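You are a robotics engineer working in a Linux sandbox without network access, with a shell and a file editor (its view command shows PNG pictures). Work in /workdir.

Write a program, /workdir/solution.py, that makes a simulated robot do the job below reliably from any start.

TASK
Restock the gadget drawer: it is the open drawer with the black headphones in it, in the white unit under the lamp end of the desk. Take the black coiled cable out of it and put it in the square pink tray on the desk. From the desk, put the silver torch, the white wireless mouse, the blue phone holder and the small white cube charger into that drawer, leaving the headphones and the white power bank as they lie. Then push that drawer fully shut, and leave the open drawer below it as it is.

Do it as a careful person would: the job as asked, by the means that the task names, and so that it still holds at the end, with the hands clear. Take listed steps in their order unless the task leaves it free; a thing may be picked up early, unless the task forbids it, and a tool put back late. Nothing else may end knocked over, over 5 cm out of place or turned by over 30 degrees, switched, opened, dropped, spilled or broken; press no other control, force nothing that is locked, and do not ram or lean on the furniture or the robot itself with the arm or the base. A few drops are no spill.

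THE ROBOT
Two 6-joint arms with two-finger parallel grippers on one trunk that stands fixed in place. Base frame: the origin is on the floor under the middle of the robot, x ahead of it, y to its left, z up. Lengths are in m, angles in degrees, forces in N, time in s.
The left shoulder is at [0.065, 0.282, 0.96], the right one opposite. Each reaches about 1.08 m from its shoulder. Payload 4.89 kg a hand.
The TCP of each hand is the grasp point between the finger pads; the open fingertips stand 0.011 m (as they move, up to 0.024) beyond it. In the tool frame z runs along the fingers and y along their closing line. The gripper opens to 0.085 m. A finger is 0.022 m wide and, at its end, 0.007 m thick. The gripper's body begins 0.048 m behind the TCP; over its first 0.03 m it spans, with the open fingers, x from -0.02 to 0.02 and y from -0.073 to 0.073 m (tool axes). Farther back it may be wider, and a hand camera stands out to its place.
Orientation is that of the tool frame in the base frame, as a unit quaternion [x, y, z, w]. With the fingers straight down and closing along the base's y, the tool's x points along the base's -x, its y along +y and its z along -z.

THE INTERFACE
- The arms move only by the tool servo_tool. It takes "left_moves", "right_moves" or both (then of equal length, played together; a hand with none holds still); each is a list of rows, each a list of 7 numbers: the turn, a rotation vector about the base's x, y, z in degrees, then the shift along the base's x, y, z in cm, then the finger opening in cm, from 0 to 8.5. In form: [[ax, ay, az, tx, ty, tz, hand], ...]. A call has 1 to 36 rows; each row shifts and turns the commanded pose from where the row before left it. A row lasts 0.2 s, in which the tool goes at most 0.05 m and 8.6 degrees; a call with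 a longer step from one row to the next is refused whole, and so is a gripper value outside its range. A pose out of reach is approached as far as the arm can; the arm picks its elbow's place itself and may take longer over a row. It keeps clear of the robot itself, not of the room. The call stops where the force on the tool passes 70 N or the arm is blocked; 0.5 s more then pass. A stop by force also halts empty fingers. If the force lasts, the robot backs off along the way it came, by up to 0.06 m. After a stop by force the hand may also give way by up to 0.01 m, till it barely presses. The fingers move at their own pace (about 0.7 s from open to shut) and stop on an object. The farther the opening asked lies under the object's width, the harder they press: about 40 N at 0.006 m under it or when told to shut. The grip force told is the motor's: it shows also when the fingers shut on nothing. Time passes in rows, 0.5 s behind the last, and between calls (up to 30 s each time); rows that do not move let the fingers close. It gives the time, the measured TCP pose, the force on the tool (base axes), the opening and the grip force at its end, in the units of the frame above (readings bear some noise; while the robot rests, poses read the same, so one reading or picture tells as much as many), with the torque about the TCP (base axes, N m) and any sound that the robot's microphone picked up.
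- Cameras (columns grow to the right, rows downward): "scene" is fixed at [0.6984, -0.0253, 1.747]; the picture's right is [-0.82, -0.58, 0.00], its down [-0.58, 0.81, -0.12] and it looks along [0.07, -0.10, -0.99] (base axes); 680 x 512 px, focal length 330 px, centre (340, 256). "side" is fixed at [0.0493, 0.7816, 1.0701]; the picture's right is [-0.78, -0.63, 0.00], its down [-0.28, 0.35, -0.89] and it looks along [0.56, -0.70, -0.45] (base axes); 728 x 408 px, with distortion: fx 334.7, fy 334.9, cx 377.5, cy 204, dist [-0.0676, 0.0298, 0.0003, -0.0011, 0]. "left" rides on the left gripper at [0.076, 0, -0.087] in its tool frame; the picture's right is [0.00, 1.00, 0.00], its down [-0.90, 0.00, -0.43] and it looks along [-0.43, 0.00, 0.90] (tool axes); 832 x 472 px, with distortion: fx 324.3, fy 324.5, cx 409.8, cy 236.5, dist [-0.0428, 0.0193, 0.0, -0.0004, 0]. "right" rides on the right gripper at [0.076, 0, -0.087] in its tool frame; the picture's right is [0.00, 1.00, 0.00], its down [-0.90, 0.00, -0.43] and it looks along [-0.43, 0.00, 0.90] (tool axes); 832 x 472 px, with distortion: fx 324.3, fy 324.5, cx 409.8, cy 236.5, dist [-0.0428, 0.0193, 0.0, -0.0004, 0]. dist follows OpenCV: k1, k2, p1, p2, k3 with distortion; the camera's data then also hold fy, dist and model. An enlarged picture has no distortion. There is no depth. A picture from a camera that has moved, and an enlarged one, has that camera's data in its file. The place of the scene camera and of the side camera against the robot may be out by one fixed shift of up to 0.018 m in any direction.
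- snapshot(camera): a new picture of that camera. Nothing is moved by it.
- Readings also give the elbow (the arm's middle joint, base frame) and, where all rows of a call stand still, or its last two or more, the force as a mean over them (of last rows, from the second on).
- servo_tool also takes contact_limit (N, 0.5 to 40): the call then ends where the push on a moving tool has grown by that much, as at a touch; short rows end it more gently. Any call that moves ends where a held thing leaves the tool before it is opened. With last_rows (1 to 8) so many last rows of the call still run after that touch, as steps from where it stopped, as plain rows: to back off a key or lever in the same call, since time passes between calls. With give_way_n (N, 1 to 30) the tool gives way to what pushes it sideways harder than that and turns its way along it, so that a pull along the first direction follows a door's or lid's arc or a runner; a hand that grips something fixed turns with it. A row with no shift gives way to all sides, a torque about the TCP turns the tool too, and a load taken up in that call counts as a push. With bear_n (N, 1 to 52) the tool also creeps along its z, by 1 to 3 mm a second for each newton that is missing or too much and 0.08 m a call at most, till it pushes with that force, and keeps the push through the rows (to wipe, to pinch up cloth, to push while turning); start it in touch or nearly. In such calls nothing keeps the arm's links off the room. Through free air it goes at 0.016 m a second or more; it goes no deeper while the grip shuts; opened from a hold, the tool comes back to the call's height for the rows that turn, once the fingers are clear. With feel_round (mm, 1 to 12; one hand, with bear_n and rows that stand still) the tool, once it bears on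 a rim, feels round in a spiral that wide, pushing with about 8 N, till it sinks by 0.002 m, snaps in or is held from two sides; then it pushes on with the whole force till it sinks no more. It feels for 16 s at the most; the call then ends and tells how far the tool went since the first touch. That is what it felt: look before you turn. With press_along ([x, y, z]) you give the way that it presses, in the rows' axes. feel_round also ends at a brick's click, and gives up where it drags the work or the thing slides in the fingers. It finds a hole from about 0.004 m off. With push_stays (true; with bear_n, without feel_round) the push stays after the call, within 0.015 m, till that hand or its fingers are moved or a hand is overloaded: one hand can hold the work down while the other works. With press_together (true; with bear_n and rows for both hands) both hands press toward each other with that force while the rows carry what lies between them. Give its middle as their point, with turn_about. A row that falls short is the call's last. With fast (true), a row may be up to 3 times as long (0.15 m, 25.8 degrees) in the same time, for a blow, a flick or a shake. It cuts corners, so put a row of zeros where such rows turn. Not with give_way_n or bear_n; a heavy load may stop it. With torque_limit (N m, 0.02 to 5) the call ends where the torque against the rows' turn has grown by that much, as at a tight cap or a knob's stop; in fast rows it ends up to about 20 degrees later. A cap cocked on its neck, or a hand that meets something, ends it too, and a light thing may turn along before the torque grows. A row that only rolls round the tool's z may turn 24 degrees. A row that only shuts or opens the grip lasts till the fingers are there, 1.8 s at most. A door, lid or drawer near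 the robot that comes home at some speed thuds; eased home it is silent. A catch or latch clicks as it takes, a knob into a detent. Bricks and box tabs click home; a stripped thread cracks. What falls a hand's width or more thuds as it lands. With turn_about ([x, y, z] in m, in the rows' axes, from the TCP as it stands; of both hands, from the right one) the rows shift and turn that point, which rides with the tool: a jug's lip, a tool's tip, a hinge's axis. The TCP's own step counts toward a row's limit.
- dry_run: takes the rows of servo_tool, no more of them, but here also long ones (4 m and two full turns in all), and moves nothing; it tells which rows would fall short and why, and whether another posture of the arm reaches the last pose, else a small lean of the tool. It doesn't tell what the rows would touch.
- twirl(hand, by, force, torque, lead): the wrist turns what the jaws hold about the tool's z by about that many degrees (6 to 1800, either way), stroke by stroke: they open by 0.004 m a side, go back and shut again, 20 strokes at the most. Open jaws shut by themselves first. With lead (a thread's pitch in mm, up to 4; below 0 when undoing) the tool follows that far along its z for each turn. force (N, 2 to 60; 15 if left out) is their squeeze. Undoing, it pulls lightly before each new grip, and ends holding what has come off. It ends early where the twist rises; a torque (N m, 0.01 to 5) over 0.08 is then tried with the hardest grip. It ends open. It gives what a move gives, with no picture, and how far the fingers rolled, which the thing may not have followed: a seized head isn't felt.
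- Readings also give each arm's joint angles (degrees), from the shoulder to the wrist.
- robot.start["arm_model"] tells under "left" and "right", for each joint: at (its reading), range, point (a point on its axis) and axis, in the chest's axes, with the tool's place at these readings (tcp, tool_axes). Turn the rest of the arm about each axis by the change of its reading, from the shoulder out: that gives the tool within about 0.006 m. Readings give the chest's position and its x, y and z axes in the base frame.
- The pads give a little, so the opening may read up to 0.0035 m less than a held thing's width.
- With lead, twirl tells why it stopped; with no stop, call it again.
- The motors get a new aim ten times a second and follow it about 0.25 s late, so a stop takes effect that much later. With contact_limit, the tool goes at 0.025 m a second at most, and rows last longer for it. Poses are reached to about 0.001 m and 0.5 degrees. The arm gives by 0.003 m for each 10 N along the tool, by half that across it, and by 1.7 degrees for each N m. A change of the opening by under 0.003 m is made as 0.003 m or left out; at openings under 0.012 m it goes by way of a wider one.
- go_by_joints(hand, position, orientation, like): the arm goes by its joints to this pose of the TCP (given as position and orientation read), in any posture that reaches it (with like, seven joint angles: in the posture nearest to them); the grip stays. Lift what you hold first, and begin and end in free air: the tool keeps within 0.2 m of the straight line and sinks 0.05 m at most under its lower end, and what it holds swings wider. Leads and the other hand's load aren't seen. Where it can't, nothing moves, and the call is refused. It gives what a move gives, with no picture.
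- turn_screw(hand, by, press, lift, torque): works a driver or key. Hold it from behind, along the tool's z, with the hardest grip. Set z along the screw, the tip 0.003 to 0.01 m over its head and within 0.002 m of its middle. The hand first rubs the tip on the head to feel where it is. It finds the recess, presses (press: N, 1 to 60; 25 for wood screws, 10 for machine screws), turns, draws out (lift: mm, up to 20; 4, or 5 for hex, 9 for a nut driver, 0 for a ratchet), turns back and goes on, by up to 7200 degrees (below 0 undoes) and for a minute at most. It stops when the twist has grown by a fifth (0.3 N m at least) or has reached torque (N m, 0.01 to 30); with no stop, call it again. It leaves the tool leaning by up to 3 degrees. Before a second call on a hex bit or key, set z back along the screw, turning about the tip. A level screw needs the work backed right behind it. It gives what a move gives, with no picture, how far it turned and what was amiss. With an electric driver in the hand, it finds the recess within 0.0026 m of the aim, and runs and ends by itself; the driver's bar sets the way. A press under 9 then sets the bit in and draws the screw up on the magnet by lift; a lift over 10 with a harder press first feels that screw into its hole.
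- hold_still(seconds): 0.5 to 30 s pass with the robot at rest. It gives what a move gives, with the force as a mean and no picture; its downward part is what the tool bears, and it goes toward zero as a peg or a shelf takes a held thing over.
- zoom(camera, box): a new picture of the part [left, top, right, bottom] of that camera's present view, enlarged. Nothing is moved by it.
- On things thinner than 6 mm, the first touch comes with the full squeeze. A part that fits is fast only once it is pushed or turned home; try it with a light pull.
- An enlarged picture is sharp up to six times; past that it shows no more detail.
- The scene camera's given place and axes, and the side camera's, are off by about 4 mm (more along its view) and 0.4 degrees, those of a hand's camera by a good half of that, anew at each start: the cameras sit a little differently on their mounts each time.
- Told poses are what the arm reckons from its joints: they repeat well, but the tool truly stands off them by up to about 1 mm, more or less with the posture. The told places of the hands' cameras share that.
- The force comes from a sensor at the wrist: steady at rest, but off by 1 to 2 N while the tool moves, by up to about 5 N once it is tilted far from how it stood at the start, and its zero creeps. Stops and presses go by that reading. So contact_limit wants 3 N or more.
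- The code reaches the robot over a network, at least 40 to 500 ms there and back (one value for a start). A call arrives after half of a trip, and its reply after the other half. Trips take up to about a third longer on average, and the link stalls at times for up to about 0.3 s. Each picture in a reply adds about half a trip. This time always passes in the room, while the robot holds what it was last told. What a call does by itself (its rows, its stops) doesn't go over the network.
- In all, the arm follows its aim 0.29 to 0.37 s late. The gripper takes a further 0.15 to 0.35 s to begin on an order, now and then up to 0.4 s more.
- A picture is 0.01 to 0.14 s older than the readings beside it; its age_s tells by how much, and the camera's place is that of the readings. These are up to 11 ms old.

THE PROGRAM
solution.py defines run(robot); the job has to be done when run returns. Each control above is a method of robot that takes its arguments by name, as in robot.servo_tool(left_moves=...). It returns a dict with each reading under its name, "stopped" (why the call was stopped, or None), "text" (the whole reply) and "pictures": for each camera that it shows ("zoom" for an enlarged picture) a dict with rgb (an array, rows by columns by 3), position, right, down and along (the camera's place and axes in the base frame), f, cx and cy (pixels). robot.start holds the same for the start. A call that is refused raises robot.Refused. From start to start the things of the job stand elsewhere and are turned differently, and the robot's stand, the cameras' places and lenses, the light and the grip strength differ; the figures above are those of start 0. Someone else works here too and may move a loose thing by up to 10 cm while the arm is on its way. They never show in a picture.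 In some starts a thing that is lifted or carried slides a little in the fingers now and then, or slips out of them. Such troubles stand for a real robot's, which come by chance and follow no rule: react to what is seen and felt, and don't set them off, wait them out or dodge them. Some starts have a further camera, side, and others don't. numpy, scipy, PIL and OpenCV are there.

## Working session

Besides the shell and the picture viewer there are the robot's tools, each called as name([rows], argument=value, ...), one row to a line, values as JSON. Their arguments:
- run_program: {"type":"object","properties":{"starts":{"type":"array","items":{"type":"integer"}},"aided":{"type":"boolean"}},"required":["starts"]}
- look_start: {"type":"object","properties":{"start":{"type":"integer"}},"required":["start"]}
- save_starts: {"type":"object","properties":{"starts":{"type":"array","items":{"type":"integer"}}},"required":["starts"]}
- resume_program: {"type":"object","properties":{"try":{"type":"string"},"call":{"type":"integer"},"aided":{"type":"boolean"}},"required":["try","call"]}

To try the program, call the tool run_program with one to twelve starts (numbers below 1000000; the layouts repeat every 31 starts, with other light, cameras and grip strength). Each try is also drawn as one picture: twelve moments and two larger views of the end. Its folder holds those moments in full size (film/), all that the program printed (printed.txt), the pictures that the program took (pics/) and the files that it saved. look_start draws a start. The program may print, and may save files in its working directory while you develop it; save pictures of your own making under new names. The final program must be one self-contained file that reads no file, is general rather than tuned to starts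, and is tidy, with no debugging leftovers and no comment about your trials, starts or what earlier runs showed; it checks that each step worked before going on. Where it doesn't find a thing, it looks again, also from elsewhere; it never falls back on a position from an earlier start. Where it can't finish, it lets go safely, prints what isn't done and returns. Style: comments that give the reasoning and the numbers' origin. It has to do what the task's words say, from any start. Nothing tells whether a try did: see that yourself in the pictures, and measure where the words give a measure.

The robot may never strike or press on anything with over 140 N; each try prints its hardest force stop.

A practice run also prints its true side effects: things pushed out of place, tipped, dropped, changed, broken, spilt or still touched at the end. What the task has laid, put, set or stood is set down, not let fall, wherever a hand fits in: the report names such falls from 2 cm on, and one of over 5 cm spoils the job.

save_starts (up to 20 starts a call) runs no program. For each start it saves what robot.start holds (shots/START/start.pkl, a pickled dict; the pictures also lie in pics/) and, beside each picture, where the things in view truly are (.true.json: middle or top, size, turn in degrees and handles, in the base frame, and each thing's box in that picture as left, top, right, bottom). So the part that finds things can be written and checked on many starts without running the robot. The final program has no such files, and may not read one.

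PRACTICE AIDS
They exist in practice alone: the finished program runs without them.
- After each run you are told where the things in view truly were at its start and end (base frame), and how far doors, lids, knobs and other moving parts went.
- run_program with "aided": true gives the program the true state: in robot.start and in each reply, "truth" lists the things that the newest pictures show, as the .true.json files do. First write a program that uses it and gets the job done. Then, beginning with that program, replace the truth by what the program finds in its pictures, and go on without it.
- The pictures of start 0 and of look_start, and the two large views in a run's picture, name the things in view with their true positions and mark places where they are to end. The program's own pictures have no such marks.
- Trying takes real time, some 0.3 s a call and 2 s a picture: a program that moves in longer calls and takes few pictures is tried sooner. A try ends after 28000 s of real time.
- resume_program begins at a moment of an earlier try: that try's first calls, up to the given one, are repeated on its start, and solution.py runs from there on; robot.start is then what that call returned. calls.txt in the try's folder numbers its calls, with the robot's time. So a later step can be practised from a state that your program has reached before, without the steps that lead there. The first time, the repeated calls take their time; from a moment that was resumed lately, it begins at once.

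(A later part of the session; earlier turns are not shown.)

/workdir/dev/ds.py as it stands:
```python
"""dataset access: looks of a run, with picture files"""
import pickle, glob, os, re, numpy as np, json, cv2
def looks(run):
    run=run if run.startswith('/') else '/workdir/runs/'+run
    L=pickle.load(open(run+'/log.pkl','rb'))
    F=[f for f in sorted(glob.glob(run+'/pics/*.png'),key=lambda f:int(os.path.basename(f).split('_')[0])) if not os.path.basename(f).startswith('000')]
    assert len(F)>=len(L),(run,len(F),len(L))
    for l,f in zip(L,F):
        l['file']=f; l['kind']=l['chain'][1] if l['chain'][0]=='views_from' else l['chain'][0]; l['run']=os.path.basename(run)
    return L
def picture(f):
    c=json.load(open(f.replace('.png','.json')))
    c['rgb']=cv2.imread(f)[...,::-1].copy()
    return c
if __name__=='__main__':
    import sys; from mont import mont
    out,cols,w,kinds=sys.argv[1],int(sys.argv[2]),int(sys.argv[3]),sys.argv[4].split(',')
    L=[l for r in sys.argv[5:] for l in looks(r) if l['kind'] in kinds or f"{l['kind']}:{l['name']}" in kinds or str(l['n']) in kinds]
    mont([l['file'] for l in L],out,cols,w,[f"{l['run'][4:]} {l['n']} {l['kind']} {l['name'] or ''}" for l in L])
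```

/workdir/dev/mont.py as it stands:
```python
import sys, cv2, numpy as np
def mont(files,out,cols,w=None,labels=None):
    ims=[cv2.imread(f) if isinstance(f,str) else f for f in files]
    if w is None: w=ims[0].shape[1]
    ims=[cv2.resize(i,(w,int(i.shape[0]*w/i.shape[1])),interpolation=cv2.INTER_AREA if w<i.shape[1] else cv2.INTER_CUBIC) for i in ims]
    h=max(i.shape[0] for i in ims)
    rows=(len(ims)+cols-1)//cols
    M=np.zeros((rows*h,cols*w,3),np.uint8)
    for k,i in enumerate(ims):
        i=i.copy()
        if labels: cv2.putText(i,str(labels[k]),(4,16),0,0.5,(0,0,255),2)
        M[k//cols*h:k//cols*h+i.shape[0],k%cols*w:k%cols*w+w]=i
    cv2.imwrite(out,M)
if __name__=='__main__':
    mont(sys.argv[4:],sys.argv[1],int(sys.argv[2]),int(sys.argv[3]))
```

```bash
cd /workdir; for s in 21 27 12 15; do echo "== $s"; grep -n -A14 "DROP" runs/043_start$s/trace.txt | sed -E 's/ +/ /g' | cut -c1-165; done; cat dev/vt.py | head -40
```

```text
== 21
42: DROP mouse [-0.109 -0.027] 0.79
43-Trouble: the white wireless mouse slipped out of the fingers
44- note survey headphones [ 0.699 0.206 0.287 357.018] 0.53 ok err [-0. -0.1 0. 0. ]
45- note survey power bank [0.469 0.119 0.287 3.484] 0.84 ok err [-1.2 -1. 0. 0.5]
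46- note survey mouse [ 0.571 0.206 0.287 225.141] 0.98 ok err [-4.5 -0.5 11. -0.9]
47- note update mouse [ 0.574 0.204 0.287 228.677] 0.89 ok err [-2. -2.5 11. 2.7]
48-[138] t=249.5 still_there mouse True
49-[138] t=249.5 approach mouse left stance [0.585 0.216 0.344] [409. 0. 0.] open 0.016 w 0.016 cost 12.6 gripw 0.0156 DRAG [0. 0.]
50- note update mouse [ 0.581 0.197 0.287 244.598] 0.90 ok err [ 4.5 -4.5 14. 0.6]
51-[144] t=259.0 drag 
52- note update mouse [ 0.582 0.205 0.287 57.992] 0.73 ok err [ 5. 3.5 14. 174. ]
53- note update mouse [ 0.578 0.197 0.287 249.298] 0.90 ok err [ 1.5 -4.6 14. 5.3]
54- note update mouse [ 0.581 0.205 0.287 238.456] 0.62 ok err [ 4. 3.5 14. -5.5]
55-[155] t=285.4 still_there mouse True
56-[155] t=285.4 approach mouse left stance [0.589 0.219 0.344] [238. 0. 0.] open 0.016 w 0.016 cost 12.1 gripw 0.0163 DRAG [0. 0.]
== 27
35: DROP mouse [-0.165 -0.009] 0.703
36-Trouble: the white wireless mouse slipped out of the fingers
37- note survey headphones [0.701 0.248 0.287 0. ] 0.51 ok err [ 1. -1.5 0. 0. ]
38- note survey power bank [0.469 0.17 0.287 2.945] 0.81 ok err [-1. 0. 0. -0.1]
39- note survey mouse [ 0.568 0.251 0.287 239.485] 0.62 ok err [-5. 2. 0. -1.5]
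40- note update mouse [ 0.574 0.249 0.287 240.996] 0.69 ok err [ 0.5 0. 0. -0. ]
41- note update mouse [ 0.574 0.25 0.287 239.485] 0.75 ok err [ 1.5 0.5 0. -1.5]
42- note refresh torch [ 0.469 0.333 0.287 31.525] 0.63 ok err [ 2. -4. 17. 3.5]
43-[116] t=259.7 still_there mouse True
44-[116] t=259.7 approach mouse left stance [0.578 0.255 0.311] [239. 14. 0.] open 0.084 w 0.06 cost 0.7 gripw 0.0853
45-[119] t=268.4 take mouse left stance [0.577 0.256 0.31 ] [-120. 14. 0.] open 0.084 w 0.06 cost 0.7 gripw 0.0612
46- release mouse [ 0.578 0.25 0.287 -0. ] early 0.0
47- note confirm mouse [0.579 0.249 0.287 1.029] 0.75 ok err [0. 0.5 0. 0. ]
48- note update holder [ 0.993 0.068 0.734 110.83 ] 0.81 ok err [ 1.1 0.7 0. -0.2]
49-[134] t=302.9 still_there holder True
== 12
51: DROP mouse [-0.123 -0.024] 0.815
52-Trouble: the white wireless mouse slipped out of the fingers
53- note survey headphones [ 0.656 0.22 0.287 348.973] 0.55 ok err [ 0.5 0.5 0. -0. ]
54- note survey power bank [0.419 0.12 0.287 2.945] 0.77 ok err [-1. 0.5 0. -0.1]
55- note survey mouse [ 0.558 0.228 0.287 176.861] 0.88 ok err [-4. -2.5 14. -2.1]
56- note update mouse [ 0.56 0.226 0.287 178.987] 0.89 ok err [-2.5 -4.5 14. -0. ]
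57-[178] t=311.4 still_there mouse True
58-[178] t=311.4 approach mouse left stance [0.575 0.225 0.344] [359. 0. 0.] open 0.016 w 0.016 cost 30.0 gripw 0.0159 DRAG [0.034 0.009]
59- note update mouse [ 0.571 0.224 0.287 212.375] 0.75 ok err [-5.7 -3.9 11. 1.4]
60-[184] t=323.5 drag 
61- note update mouse [ 0.572 0.231 0.287 206.165] 0.87 ok err [-4.7 2.6 11. -4.8]
62-[189] t=331.1 still_there mouse False
63- note update mouse [ 0.573 0.228 0.287 212.308] 0.84 ok err [-3.7 -0.4 11. 1.3]
64-[195] t=338.4 still_there mouse True
65-[195] t=338.4 approach mouse left stance [0.588 0.242 0.318] [392. -7. -14.] open 0.084 w 0.06 cost 19.3 gripw 0.0847
== 15
41: DROP mouse [-0.028 -0.074] 0.815
42-Trouble: the white wireless mouse slipped out of the fingers
43- note survey headphones [ 0.654 0.201 0.287 359.585] 0.55 ok err [ 2. -1.1 0. -0.4]
44- note survey power bank [0.42 0.12 0.287 2.577] 0.47 ok err [ 1. -0. 0. -0.4]
45- note survey mouse [ 0.477 0.147 0.287 288.727] 0.63 ok err [4.5 0.5 0. 0.7]
46- note update mouse [ 0.479 0.132 0.287 102.053] 0.51 ok err [ 6. -15. 0. 174.1]
47-[135] t=271.2 still_there mouse True
48-[135] t=271.2 approach mouse left stance [0.477 0.16 0.319] [282. 14. -14.] open 0.084 w 0.06 cost 14.4 gripw 0.0851
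49-[138] t=279.2 take mouse left stance [0.476 0.161 0.318] [-78. 14. -14.] open 0.084 w 0.06 cost 14.4 gripw 0.0619
50- release mouse [ 0.566 0.2 0.287 179.99 ] early -0.0063
51- note confirm mouse [ 0.542 0.206 0.287 366.725] 0.84 ok err [-2.5 4. 14. -0.3]
52- note update holder [ 0.752 0.022 0.734 21.225] 0.83 ok err [-0. -0.6 0. 1.2]
53-[152] t=305.8 still_there holder True
54-[152] t=305.8 approach holder left stance [0.749 0.021 0.76 ] [21. 14. 0.] open 0.070 w 0.046 cost 0.3 gripw 0.0703
55-[155] t=313.1 take holder left stance [0.749 0.021 0.761] [22. 14. -0.] open 0.070 w 0.046 cost 0.3 gripw 0.0465
import sys,time,glob,os; sys.path.insert(0,'/workdir/dev')
import numpy; numpy.set_printoptions(suppress=True,linewidth=200,precision=4)
for f in ('p1_core','p2a','p2b','p2c','p3_plan'): exec(open(f'/workdir/dev/{f}.py').read())
import ds
from mont import mont
import pickle
_C=pickle.load(open('/tmp/cams.pkl','rb')) if os.path.exists('/tmp/cams.pkl') else {}
def view(l):
    k=(l['run'],l['arm']); p=ds.picture(l['file']); c=Camera(p)
    if k not in _C:
        for m in [m for m in ds.looks(l['run']) if m['arm']==l['arm']][:3]: c.calibrate(ds.picture(m['file']))
        _C[k]=c.shift; pickle.dump(_C,open('/tmp/cams.pkl','wb'))
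    c.shift=_C[k]
    return View(c,p,l['width'])
def u8(a): return (np.clip(a,0,1)*255).astype(np.uint8)
def tile(ims,cols,out):
    h=max(i.shape[0] for i in ims); w=max(i.shape[1] for i in ims)
    o=np.zeros((-(-len(ims)//cols)*h,cols*w,3),np.uint8)
    for k,i in enumerate(ims):
        if i.ndim==2: i=np.dstack([i]*3)
        o[k//cols*h:k//cols*h+i.shape[0],k%cols*w:k%cols*w+i.shape[1]]=i
    cv2.imwrite(out,o[...,::-1])
def edgepic(e):
    hsv=np.dstack([(np.angle(e)%(2*np.pi))/(2*np.pi)*179,np.full(e.shape,255),np.clip(abs(e),0,1)*255]).astype(np.uint8)
    return cv2.cvtColor(hsv,cv2.COLOR_HSV2RGB)
exec(open('/workdir/dev/aid.py').read().split("class _Robot")[0].split("np.set_printoptions")[1].split('\n',1)[1])
RUNS=[os.path.basename(r) for r in sorted(glob.glob('/workdir/runs/0*')) if os.path.exists(r+'/log.pkl') and 9<=int(os.path.basename(r)[:3])<=int(os.environ.get("LAST",12))]
def size(name): return np.linalg.norm(THINGS[name].outline,axis=1).max()
def sheet_at(v,p,r=.17):
    z=DESK_Z if p[2]>.6 else DRAWER_Z; sh=Sheet(v,z,p[:2]-r,p[:2]+r)
    x,y=np.meshgrid(*(np.arange(a,b,.001) for a,b in zip(p[:2]-r,p[:2]+r))); sh.rgb=cv2.remap(v.rgb.astype(np.float32),v.project(np.stack([x,y,np.full_like(x,z)],-1)),None,cv2.INTER_LINEAR); return sh
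def draw(sh,parts,pose,im=None,k=3,col=(255,0,0)):
    if im is None: im=cv2.resize(u8(sh.rgb*.75),None,fx=k,fy=k,interpolation=cv2.INTER_CUBIC)
    class Spy:
        altitude=sh.altitude; soft=False
        def read(s,name,places,soft=False):
            if name=='seen':
                for q in ((places+sh.nadir-sh.corner)/sh.pixel).ravel(): cv2.circle(im,(int((q.real+.5)*k),int((q.imag+.5)*k)),1,col,-1)
            return sh.read(name,places)
    p=np.array(pose,np.float32)[None]
```

```bash
cd /workdir && cmp solution.py runs/042_start204/solution.py && echo SAME_AS_042; cmp solution.py dev/bak6/solution_final_042.py && echo SAME_AS_BAK6; wc -l solution.py; ls runs | tail -30; grep -n "open(\|pickle\|np.load\|imread\|imwrite\|truth" solution.py | head
```

```text
SAME_AS_042
SAME_AS_BAK6
2135 solution.py
041_start142
041_start143
041_start144
041_start145
041_start146
041_start147
042_start200
042_start201
042_start202
042_start203
042_start204
042_start205
042_start206
042_start207
042_start208
042_start209
042_start210
042_start211
043_start0
043_start12
043_start14
043_start15
043_start21
043_start27
043_start28
043_start3
043_start4
043_start5
043_start6
043_start9
```

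```bash
cd /workdir && sed -n 1,400p solution.py
```

```text
"""Restocks the gadget drawer: the cable to the tray, four gadgets to the drawer, the drawer shut.

Only the hands' cameras are used: they are always there, and close up they place a thing to a
millimetre or two. Things are found by fitting their outlines and markings to the pictures, and
every move is planned against a height map of what has been seen. A thing is looked at again just
before the grasp and after it is set down; fingers and loads come down by touch. What has been moved
or has slipped is sought and taken anew, and what is boxed in is first dragged free. Only the left
arm reaches into the drawer, so the right arm passes things on by way of the desk.

Lengths are in metres, angles in degrees, forces in newtons.
"""
import collections
import itertools
from dataclasses import dataclass, field

import cv2
import numpy as np
from scipy.spatial.transform import Rotation

# ----------------------------------------------------------------------------------------------
# The furniture's own sizes, as measured on it. Where it stands is found in the pictures.
# The drawer's frame has its origin in the middle of the front's outer face, x into the unit.
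# ----------------------------------------------------------------------------------------------
DESK_Z = 0.734
DRAWER_Z = 0.287              # the drawer's floor
WALL_Z = 0.412                # top of its side walls
FRONT_Z = 0.430               # top of its front, beside the grip notch
FRONT_THICK = 0.016
INNER_HALF, OUTER_HALF, FRONT_HALF = 0.145, 0.157, 0.159
OVERHANG = 0.012              # of the desk's edge over the fronts of shut drawers
TRAY_HALF = np.array([0.075, 0.065])
TRAY_HEIGHT, TRAY_WALL, TRAY_FLOOR = 0.030, 0.004, 0.004

WIDE_OPEN = 0.085             # the grippers' largest opening
MOST_ROWS = 36                # in one call of servo_tool
STRIDE = 0.045                # of a row in free air: just under the 0.05 that a row may go


class Stuck(Exception):
    """A step cannot be done from the present state."""


class Lost(Stuck):
    """A thing is seen nowhere."""


class Slipped(Stuck):
    """A thing has left the fingers."""


# ----------------------------------------------------------------------------------------------
# Geometry. A pose is (x, y, z of the surface under the thing, yaw); a stance of a hand is
# (x, y, z, yaw, pitch, roll) with zero angles for fingers down and the camera on the robot's
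# side. Pitch turns about the closing line, so it keeps both pads flat on an upright side.
# ----------------------------------------------------------------------------------------------
FINGERS_DOWN = np.diag([-1.0, 1.0, -1.0])


def wrap(angle, period=360.0):
    return (angle + period / 2) % period - period / 2


def turned(xy, yaw):
    c, s = np.cos(np.radians(yaw)), np.sin(np.radians(yaw))
    xy = np.asarray(xy, float)
    return np.stack([c * xy[..., 0] - s * xy[..., 1], s * xy[..., 0] + c * xy[..., 1]], -1)


def to_world(pose, xy):
    pose = np.asarray(pose, float)
    return pose[..., :2] + turned(xy, pose[..., 3])


def to_local(pose, xy):
    return turned(np.asarray(xy, float)[..., :2] - pose[:2], -pose[3])


def at_height(xy, z):
    xy = np.asarray(xy, float)
    return np.concatenate([xy, np.broadcast_to(z, xy.shape[:-1])[..., None]], -1)


def rectangle(x0, x1, y0, y1):
    return np.array([[x0, y0], [x1, y0], [x1, y1], [x0, y1]], float)


def circle(x, y, radius, count=16):
    return np.array([x, y]) + turned([radius, 0.0], np.arange(count) * 360.0 / count)


def along_outline(corners, spacing):
    """Evenly spaced points round a polygon."""
    closed = np.vstack([corners, corners[:1]])
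    length = np.r_[0, np.cumsum(np.linalg.norm(np.diff(closed, axis=0), axis=1))]
    at = np.linspace(0, length[-1], max(8, int(length[-1] / spacing)), endpoint=False)
    return np.stack([np.interp(at, length, column) for column in closed.T], -1)


def grid(*ranges):
    return np.stack(np.meshgrid(*ranges, indexing="ij"), -1).reshape(-1, len(ranges))


def in_parts(function, rows, most=1500):
    """Applies a function to a long array part by part, which keeps its work small in memory."""
    return np.concatenate([function(part) for part in np.array_split(rows, 1 + len(rows) // most)])


def tool_axes(stance):
    angles = np.asarray(stance, float)[..., 3:] * [1, -1, 1]
    matrices = Rotation.from_euler("ZYX", angles.reshape(-1, 3), degrees=True).as_matrix()
    return (matrices @ FINGERS_DOWN).reshape(angles.shape[:-1] + (3, 3))


def raised(stance, by):
    return stance + np.array([0, 0, by, 0, 0, 0])


def backed(stance, by):
    """The stance drawn back along the fingers."""
    stance = np.array(stance, float)
    stance[..., :3] -= np.asarray(by)[..., None] * tool_axes(stance)[..., 2]
    return stance


def tip_reach(opening):
    """How far the fingertips stand beyond the TCP: 11 mm when open, 24 mm when shut."""
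    return np.interp(opening, [0, 0.035, 0.06, 0.085], [0.024, 0.023, 0.019, 0.011])


def hand_balls(opening):
    """The hand's outer shape as rows of x, y, z, radius in the tool frame.

    Finger, body and camera have the sizes of the robot's data; the links between finger and body,
    which swing out with the opening, are measured on the hand.
    """
    tip, half = tip_reach(opening), opening / 2
    link_y, link_z = 0.061 + 0.15 * opening, -0.058 - 0.25 * opening
    balls = []
    for side in (-1, 1):
        # Across a fingertip the points lie too close for the tray's thin wall to pass between.
        for out, back in [(0, 0), (0.0035, 0), (0.007, 0), (0.010, 0.006), (0.013, 0.006)]:
            balls += [[x, side * (half + out), tip - back, 0] for x in (-0.011, 0.0, 0.011)]
        for x in (-0.017, 0.0, 0.017):
            balls += [[x, side * (half + 0.032), tip - 0.043, 0], [x, side * link_y, link_z, 0]]
        # The camera stands out on one side of the gripper, a socket on the other.
        balls += [[x, side * 0.015, z, 0] for x, z in
                  [(0.066, -0.095), (0.089, -0.083), (0.101, -0.104), (-0.053, -0.084),
                   (0.02, -0.048), (-0.02, -0.048), (0.04, -0.078), (-0.04, -0.078)]]
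    balls += [[0, 0, z, 0.04] for z in (-0.118, -0.15, -0.18, -0.21, -0.25, -0.28)]
    return np.array(balls)


# ----------------------------------------------------------------------------------------------
# The things, as measured on them. Outlines are in each thing's own frame, x along its length.
# A hold's cost grows with its distance from the thing's middle, where it hangs most steadily.
# The slots share out the drawer's front half with room for the fingers between the things; where
# a slot is taken, the nearest free place is used.
# ----------------------------------------------------------------------------------------------
@dataclass
class Hold:
    """One way to take a thing: the point between the pads and the hand's yaw on the thing."""
    point: tuple
    turn: float
    width: float
    cost: float = 0.0


@dataclass
class Thing:
    title: str
    outline: np.ndarray
    height: float
    holds: list = field(default_factory=list)
    slot: tuple = None        # where it is best laid, along the drawer, in the drawer's frame
    most_roll: float = 0.0    # of the hand, with the upper fingertip still low on its side
    perch: Hold = None        # where the fingertips rest to drag it: off its keys, astride its top


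COIL_X, COIL_OUTER, COIL_INNER = -0.020, 0.0355, 0.0255          # the cable's middle and radii
CABLE, TORCH, MOUSE, HOLDER, CHARGER = "cable", "torch", "mouse", "holder", "charger"
TRAY, HEADPHONES, POWER_BANK, MUG, BOTTLE = "tray", "headphones", "power bank", "mug", "bottle"
GADGETS = (TORCH, MOUSE, HOLDER, CHARGER)
BYSTANDERS = (HEADPHONES, POWER_BANK, MUG, BOTTLE)       # only to be kept clear of


def mirrored(half_outline):
    """A whole outline, anticlockwise, from its left half listed from back to front."""
    half_outline = np.array(half_outline, float)
    return np.vstack([half_outline * [1, -1], half_outline[::-1]])


THINGS = {
    # The coil is pinched by its wall, one finger inside: that needs little room in a corner.
    CABLE: Thing("black coiled cable",
                 np.vstack([circle(COIL_X, 0, COIL_OUTER + 0.002)[2:-1],
                            [[0.067, -0.018], [0.067, 0.019]]]), 0.014,
                 [Hold((*(turned([0.030, 0], at) + [COIL_X, 0]), 0.008), at + 90, 0.013,
                       0.3 * abs(at) / 90 + 0.5 * (abs(at) == 60))
                  for at in (60, 90, 120, 150, 180, -150, -120, -90, -60)]),
    TORCH: Thing("silver torch",
                 mirrored([[-0.084, 0.015], [0.022, 0.015], [0.048, 0.022], [0.084, 0.022]]), 0.044,
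                 [Hold((0, 0, 0.022), 0, 0.030), Hold((-0.015, 0, 0.022), 0, 0.030, 1.5),
                  Hold((-0.035, 0, 0.022), 0, 0.030, 6.0)],
                 (0.125, 0.066), 21, Hold((-0.020, 0, 0.028), 0, 0.020)),
    MOUSE: Thing("white wireless mouse",
                 mirrored([[-0.053, 0.010], [-0.042, 0.024], [-0.020, 0.032], [0.036, 0.029],
                           [0.053, 0.017]]), 0.035,
                 [Hold((x, 0, 0.015), 0, 0.060, cost) for x, cost in [(-0.004, 0), (0.010, 2),
                                                                      (0.024, 5), (-0.018, 4)]],
                 (0.238, 0.0), 14, Hold((-0.016, 0, 0.031), 0, 0.030)),
    HOLDER: Thing("blue phone holder",
                  mirrored([[-0.0295, 0.009], [-0.017, 0.023], [0.017, 0.023], [0.0295, 0.009]]),
                  0.023,
                  [Hold((0, 0, 0.012), 0, 0.046), Hold((0, 0, 0.012), 90, 0.059, 0.6)],
                  (0.125, 0.004), 14, Hold((0, 0, 0.023), 0, 0.016)),
    CHARGER: Thing("small white cube charger",
                   mirrored([[-0.0225, 0.007], [-0.0075, 0.014], [0.0225, 0.014]]), 0.026,
                   [Hold((0.0075, 0, 0.013), 0, 0.028), Hold((0, 0, 0.013), 90, 0.045, 2.5)],
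                   (0.235, -0.075), 14, Hold((0.0075, 0, 0.026), 0, 0.012)),
    TRAY: Thing("pink tray", rectangle(-1, 1, -1, 1) * TRAY_HALF, TRAY_HEIGHT),
    HEADPHONES: Thing("black headphones",
                      mirrored([[0.0, 0.0], [0.0, 0.048], [-0.092, 0.048], [-0.092, 0.083],
                                [0.04, 0.083], [0.092, 0.03]]), 0.075),
    POWER_BANK: Thing("white power bank", rectangle(-0.070, 0.070, -0.034, 0.034), 0.017),
    MUG: Thing("mug", circle(0, 0, 0.048), 0.097),
    BOTTLE: Thing("bottle", circle(0, 0, 0.040), 0.217),
}


# ----------------------------------------------------------------------------------------------
# Free space
# ----------------------------------------------------------------------------------------------
class HeightMap:
    """The room as seen from above: every cell is solid up to its height.

    Whatever is clear at one height is then clear above it too, so a hand that fits at the
    bottom of a vertical move fits all the way.
    """
    CELL = 0.002
    ORIGIN = np.array([0.1, -0.9])        # with the shape, all that the arms reach of the room
    SHAPE = (650, 800)

    def __init__(self):
        self.height = np.full(self.SHAPE, DRAWER_Z, np.float32)      # no hand goes any lower
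        self.levels = self.distances = None

    def cells(self, xy):
        index = np.rint((xy[..., :2] - self.ORIGIN) / self.CELL).astype(int)
        return tuple(np.clip(index[..., k], 0, self.SHAPE[k] - 1) for k in (0, 1))

    def add_mask(self, mask, top):
        self.height[mask] = np.maximum(self.height[mask], top)

    def add(self, pose, outline, top):
        corners = (to_world(pose, outline) - self.ORIGIN)[:, ::-1] / self.CELL
        mask = np.zeros(self.SHAPE, np.uint8)
        cv2.fillPoly(mask, [np.rint(corners * 16).astype(np.int32)], 1, shift=4)
        self.add_mask(mask > 0, top)

    def clearance(self, points):
        """Sideways distance from each point to the nearest solid that reaches its height."""
        if self.levels is None:
            self.levels = np.unique(self.height)
            # In half cells, as bytes; the last layer is for points over everything.
            self.distances = np.full((len(self.levels) + 1, *self.SHAPE), 255, np.uint8)
            for layer, level in zip(self.distances, self.levels):
                free = (self.height < level).astype(np.uint8)
                cells = cv2.distanceTransform(free, cv2.DIST_L2, 5)
                layer[:] = cv2.convertScaleAbs(cells.clip(0, 200), alpha=2)
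        level = np.searchsorted(self.levels, points[..., 2])
        return self.distances[(level, *self.cells(points))] * (self.CELL / 2)


# ----------------------------------------------------------------------------------------------
# One arm: its reach, and how it is moved
# ----------------------------------------------------------------------------------------------
class Arm:
    """The lengths of its links are taken from the model that the robot gives of itself."""

    def __init__(self, name, link):
        self.name, self.link = name, link
        self.opening = WIDE_OPEN
        model = link.robot.start["arm_model"][name]
        point, axis = np.array(model["point"]), np.array(model["axis"])
        across = axis[1]

        def in_plane(a, b):
            return np.linalg.norm(np.cross(a - b, across))

        self.shoulder = point[0] + link.robot.start["chest position"]
        self.upper, self.fore = in_plane(point[3], point[1]), in_plane(point[4], point[3])
        self.offset = (point[6] - point[0]) @ across
        self.wrist = abs((point[6] - point[5]) @ axis[5])
        self.tool = abs((np.array(model["tcp"]) - point[5]) @ axis[6])

    def reading(self, key):
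        return self.link.state[f"{self.name}_{key}"]

    @property
    def stance(self):
        axes = Rotation.from_quat(self.reading("orientation")).as_matrix()
        angles = Rotation.from_matrix(axes @ FINGERS_DOWN).as_euler("ZYX", degrees=True)
        return self.unwound(np.r_[self.reading("position"), angles * [1, -1, 1]])

    def posture(self, stances):
        """Solves the arm, elbow up as it starts, for an array of stances.

        Returns a cost that grows toward the end of its reach (infinite beyond it or a joint's
        range), balls round its wrist and forearm, and its heading.
        """
        axes = tool_axes(stances)
        fingers = axes[..., 2]
        centre = stances[..., :3] - self.tool * fingers
        x, y, _ = np.moveaxis(centre - self.shoulder, -1, 0)
        heading = np.arctan2(y, x) - np.arcsin(np.clip(self.offset / np.hypot(x, y), -1, 1))
        out = np.stack([np.cos(heading), np.sin(heading), 0 * heading], -1)
        across = np.cross([0, 0, 1], out)
        link = np.cross(fingers, across)
        link /= np.linalg.norm(link, axis=-1, keepdims=True)
        knuckle = centre - self.wrist * link
        wrist = knuckle - self.offset * across
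        radial, rise = ((wrist - self.shoulder) * out).sum(-1), wrist[..., 2] - self.shoulder[2]
        cos_bend = ((radial ** 2 + rise ** 2 - self.upper ** 2 - self.fore ** 2)
                    / (2 * self.upper * self.fore))
        bend = np.arccos(np.clip(cos_bend, -1, 1))
        lift = np.arctan2(radial, rise) - np.arctan2(self.fore * np.sin(bend),
                                                     self.upper + self.fore * np.cos(bend))
        elbow = self.shoulder + self.upper * (np.sin(lift)[..., None] * out
                                              + np.cos(lift)[..., None] * [0, 0, 1])
        flex = lift + bend + np.arctan2(link[..., 2], (link * out).sum(-1))
        spin = np.arccos(np.clip(-(axes[..., 0] * link).sum(-1), -1, 1))
        lift, bend, flex, spin = np.degrees([lift, bend, flex, spin])
        balls = np.stack([(centre + knuckle) / 2, knuckle, (knuckle + wrist) / 2, wrist,
                          0.75 * wrist + 0.25 * elbow, (wrist + elbow) / 2, elbow], -2)
        # The limits keep some degrees off the ends of the joints' ranges, and the wrist off the
        # plate that the arms stand on.
        at_plate = ((balls[..., 0] < np.interp(balls[..., 2], [0.64, 0.70], [0.16, 0.235]))
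                    & (abs(balls[..., 2] - 0.78) < 0.135))
        fits = ((bend > 11) & (bend < 158) & (lift < 109) & (flex < 255) & (spin < 168)
                & ~at_plate[..., :4].any(-1))
        cost = (np.maximum(0, 32 - bend) / 10) ** 2 + (np.maximum(0, spin - 100) / 60) ** 2
        return np.where(fits, cost, np.inf), balls, np.degrees(heading)

    def unwound(self, stance):
        """The same stance with the yaw that the last joint reaches without passing its stop."""
        heading = self.posture(stance)[2]
        stance = stance.copy()
        stance[..., 3] = heading + wrap(stance[..., 3] - heading)
        return stance

    def within_reach(self, stance):
        """The stance, drawn toward the shoulder if the arm would be at full stretch."""
        inward = np.r_[self.shoulder[:2] - stance[:2], np.zeros(4)]
        stances = stance + np.linspace(0, 0.15, 16)[:, None] * inward
        return stances[np.argmax(self.posture(stances)[0] < 1.5)]

    def room(self, world, stances, opening, load=None, headroom=0.002):
        """Cost of the postures, and the least clearance of hand, wrist and load in each."""
        cost, links, _ = self.posture(stances)
        room = np.zeros(cost.shape)
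        fits = np.isfinite(cost)
        balls = hand_balls(opening)
        if load is not None:
            balls = np.vstack([balls, np.c_[load, np.zeros(len(load))]])
        chosen = stances[fits]
        points = chosen[:, None, :3] + balls[:, :3] @ np.swapaxes(tool_axes(chosen), -1, -2)
        points = np.concatenate([points, links[fits]], 1)
        radius = np.r_[balls[:, 3], np.full(links.shape[-2], 0.06)]      # over the links' girth
        points[..., 2] -= radius + headroom
        room[fits] = (world.clearance(points) - radius).min(-1, initial=1.0)
        return cost, room

    def rows(self, path, step):
        """Rows for servo_tool through the stances of a path, easing in and out of each leg.

        A row goes one step at most, and turns by 8 of the 8.6 degrees that it may.
        """
        stances = [path[0]]
        for a, b in zip(path, path[1:]):
            size = max(np.linalg.norm(b[:3] - a[:3]) / step, np.abs(b[3:] - a[3:]).sum() / 8.0)
            if size > 0.02:
                easing = [0.4] if size > 1.5 else []
                count = max(1, int(np.ceil(size - 2 * sum(easing))))
                share = np.cumsum(easing + [1.0] * count + easing)
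                stances += [a + (b - a) * part for part in share / share[-1]]
        stances = np.array(stances if len(stances) > 1 else stances * 2)
        axes = tool_axes(stances)
        turns = Rotation.from_matrix(axes[1:] @ np.swapaxes(axes[:-1], 1, 2))
        return np.c_[turns.as_rotvec(degrees=True), np.diff(stances[:, :3], axis=0) * 100,
                     np.full(len(turns), self.opening * 100)].tolist()

    def can_follow(self, path):
        """Asks the robot itself, which knows its own body better than the model above."""
        rows = self.rows(path, STRIDE)
        if len(rows) > MOST_ROWS:
            rows = self.merged(rows, int(np.ceil(len(rows) / MOST_ROWS)))
        reply = self.link.robot.dry_run(**{f"{self.name}_moves": rows})
        return "fall short" not in reply["text"]

    @staticmethod
```

```bash
cd /workdir && cmp solution.py dev/bak6/solution_final_042.py && echo SAME && ls runs | sed 's/.*_start//' | sort -n | uniq | awk '$1>=290 && $1<=400' | tr '\n' ' '; echo "(used numbers between 290 and 400 listed above)"
```

```text
SAME
(used numbers between 290 and 400 listed above)
```

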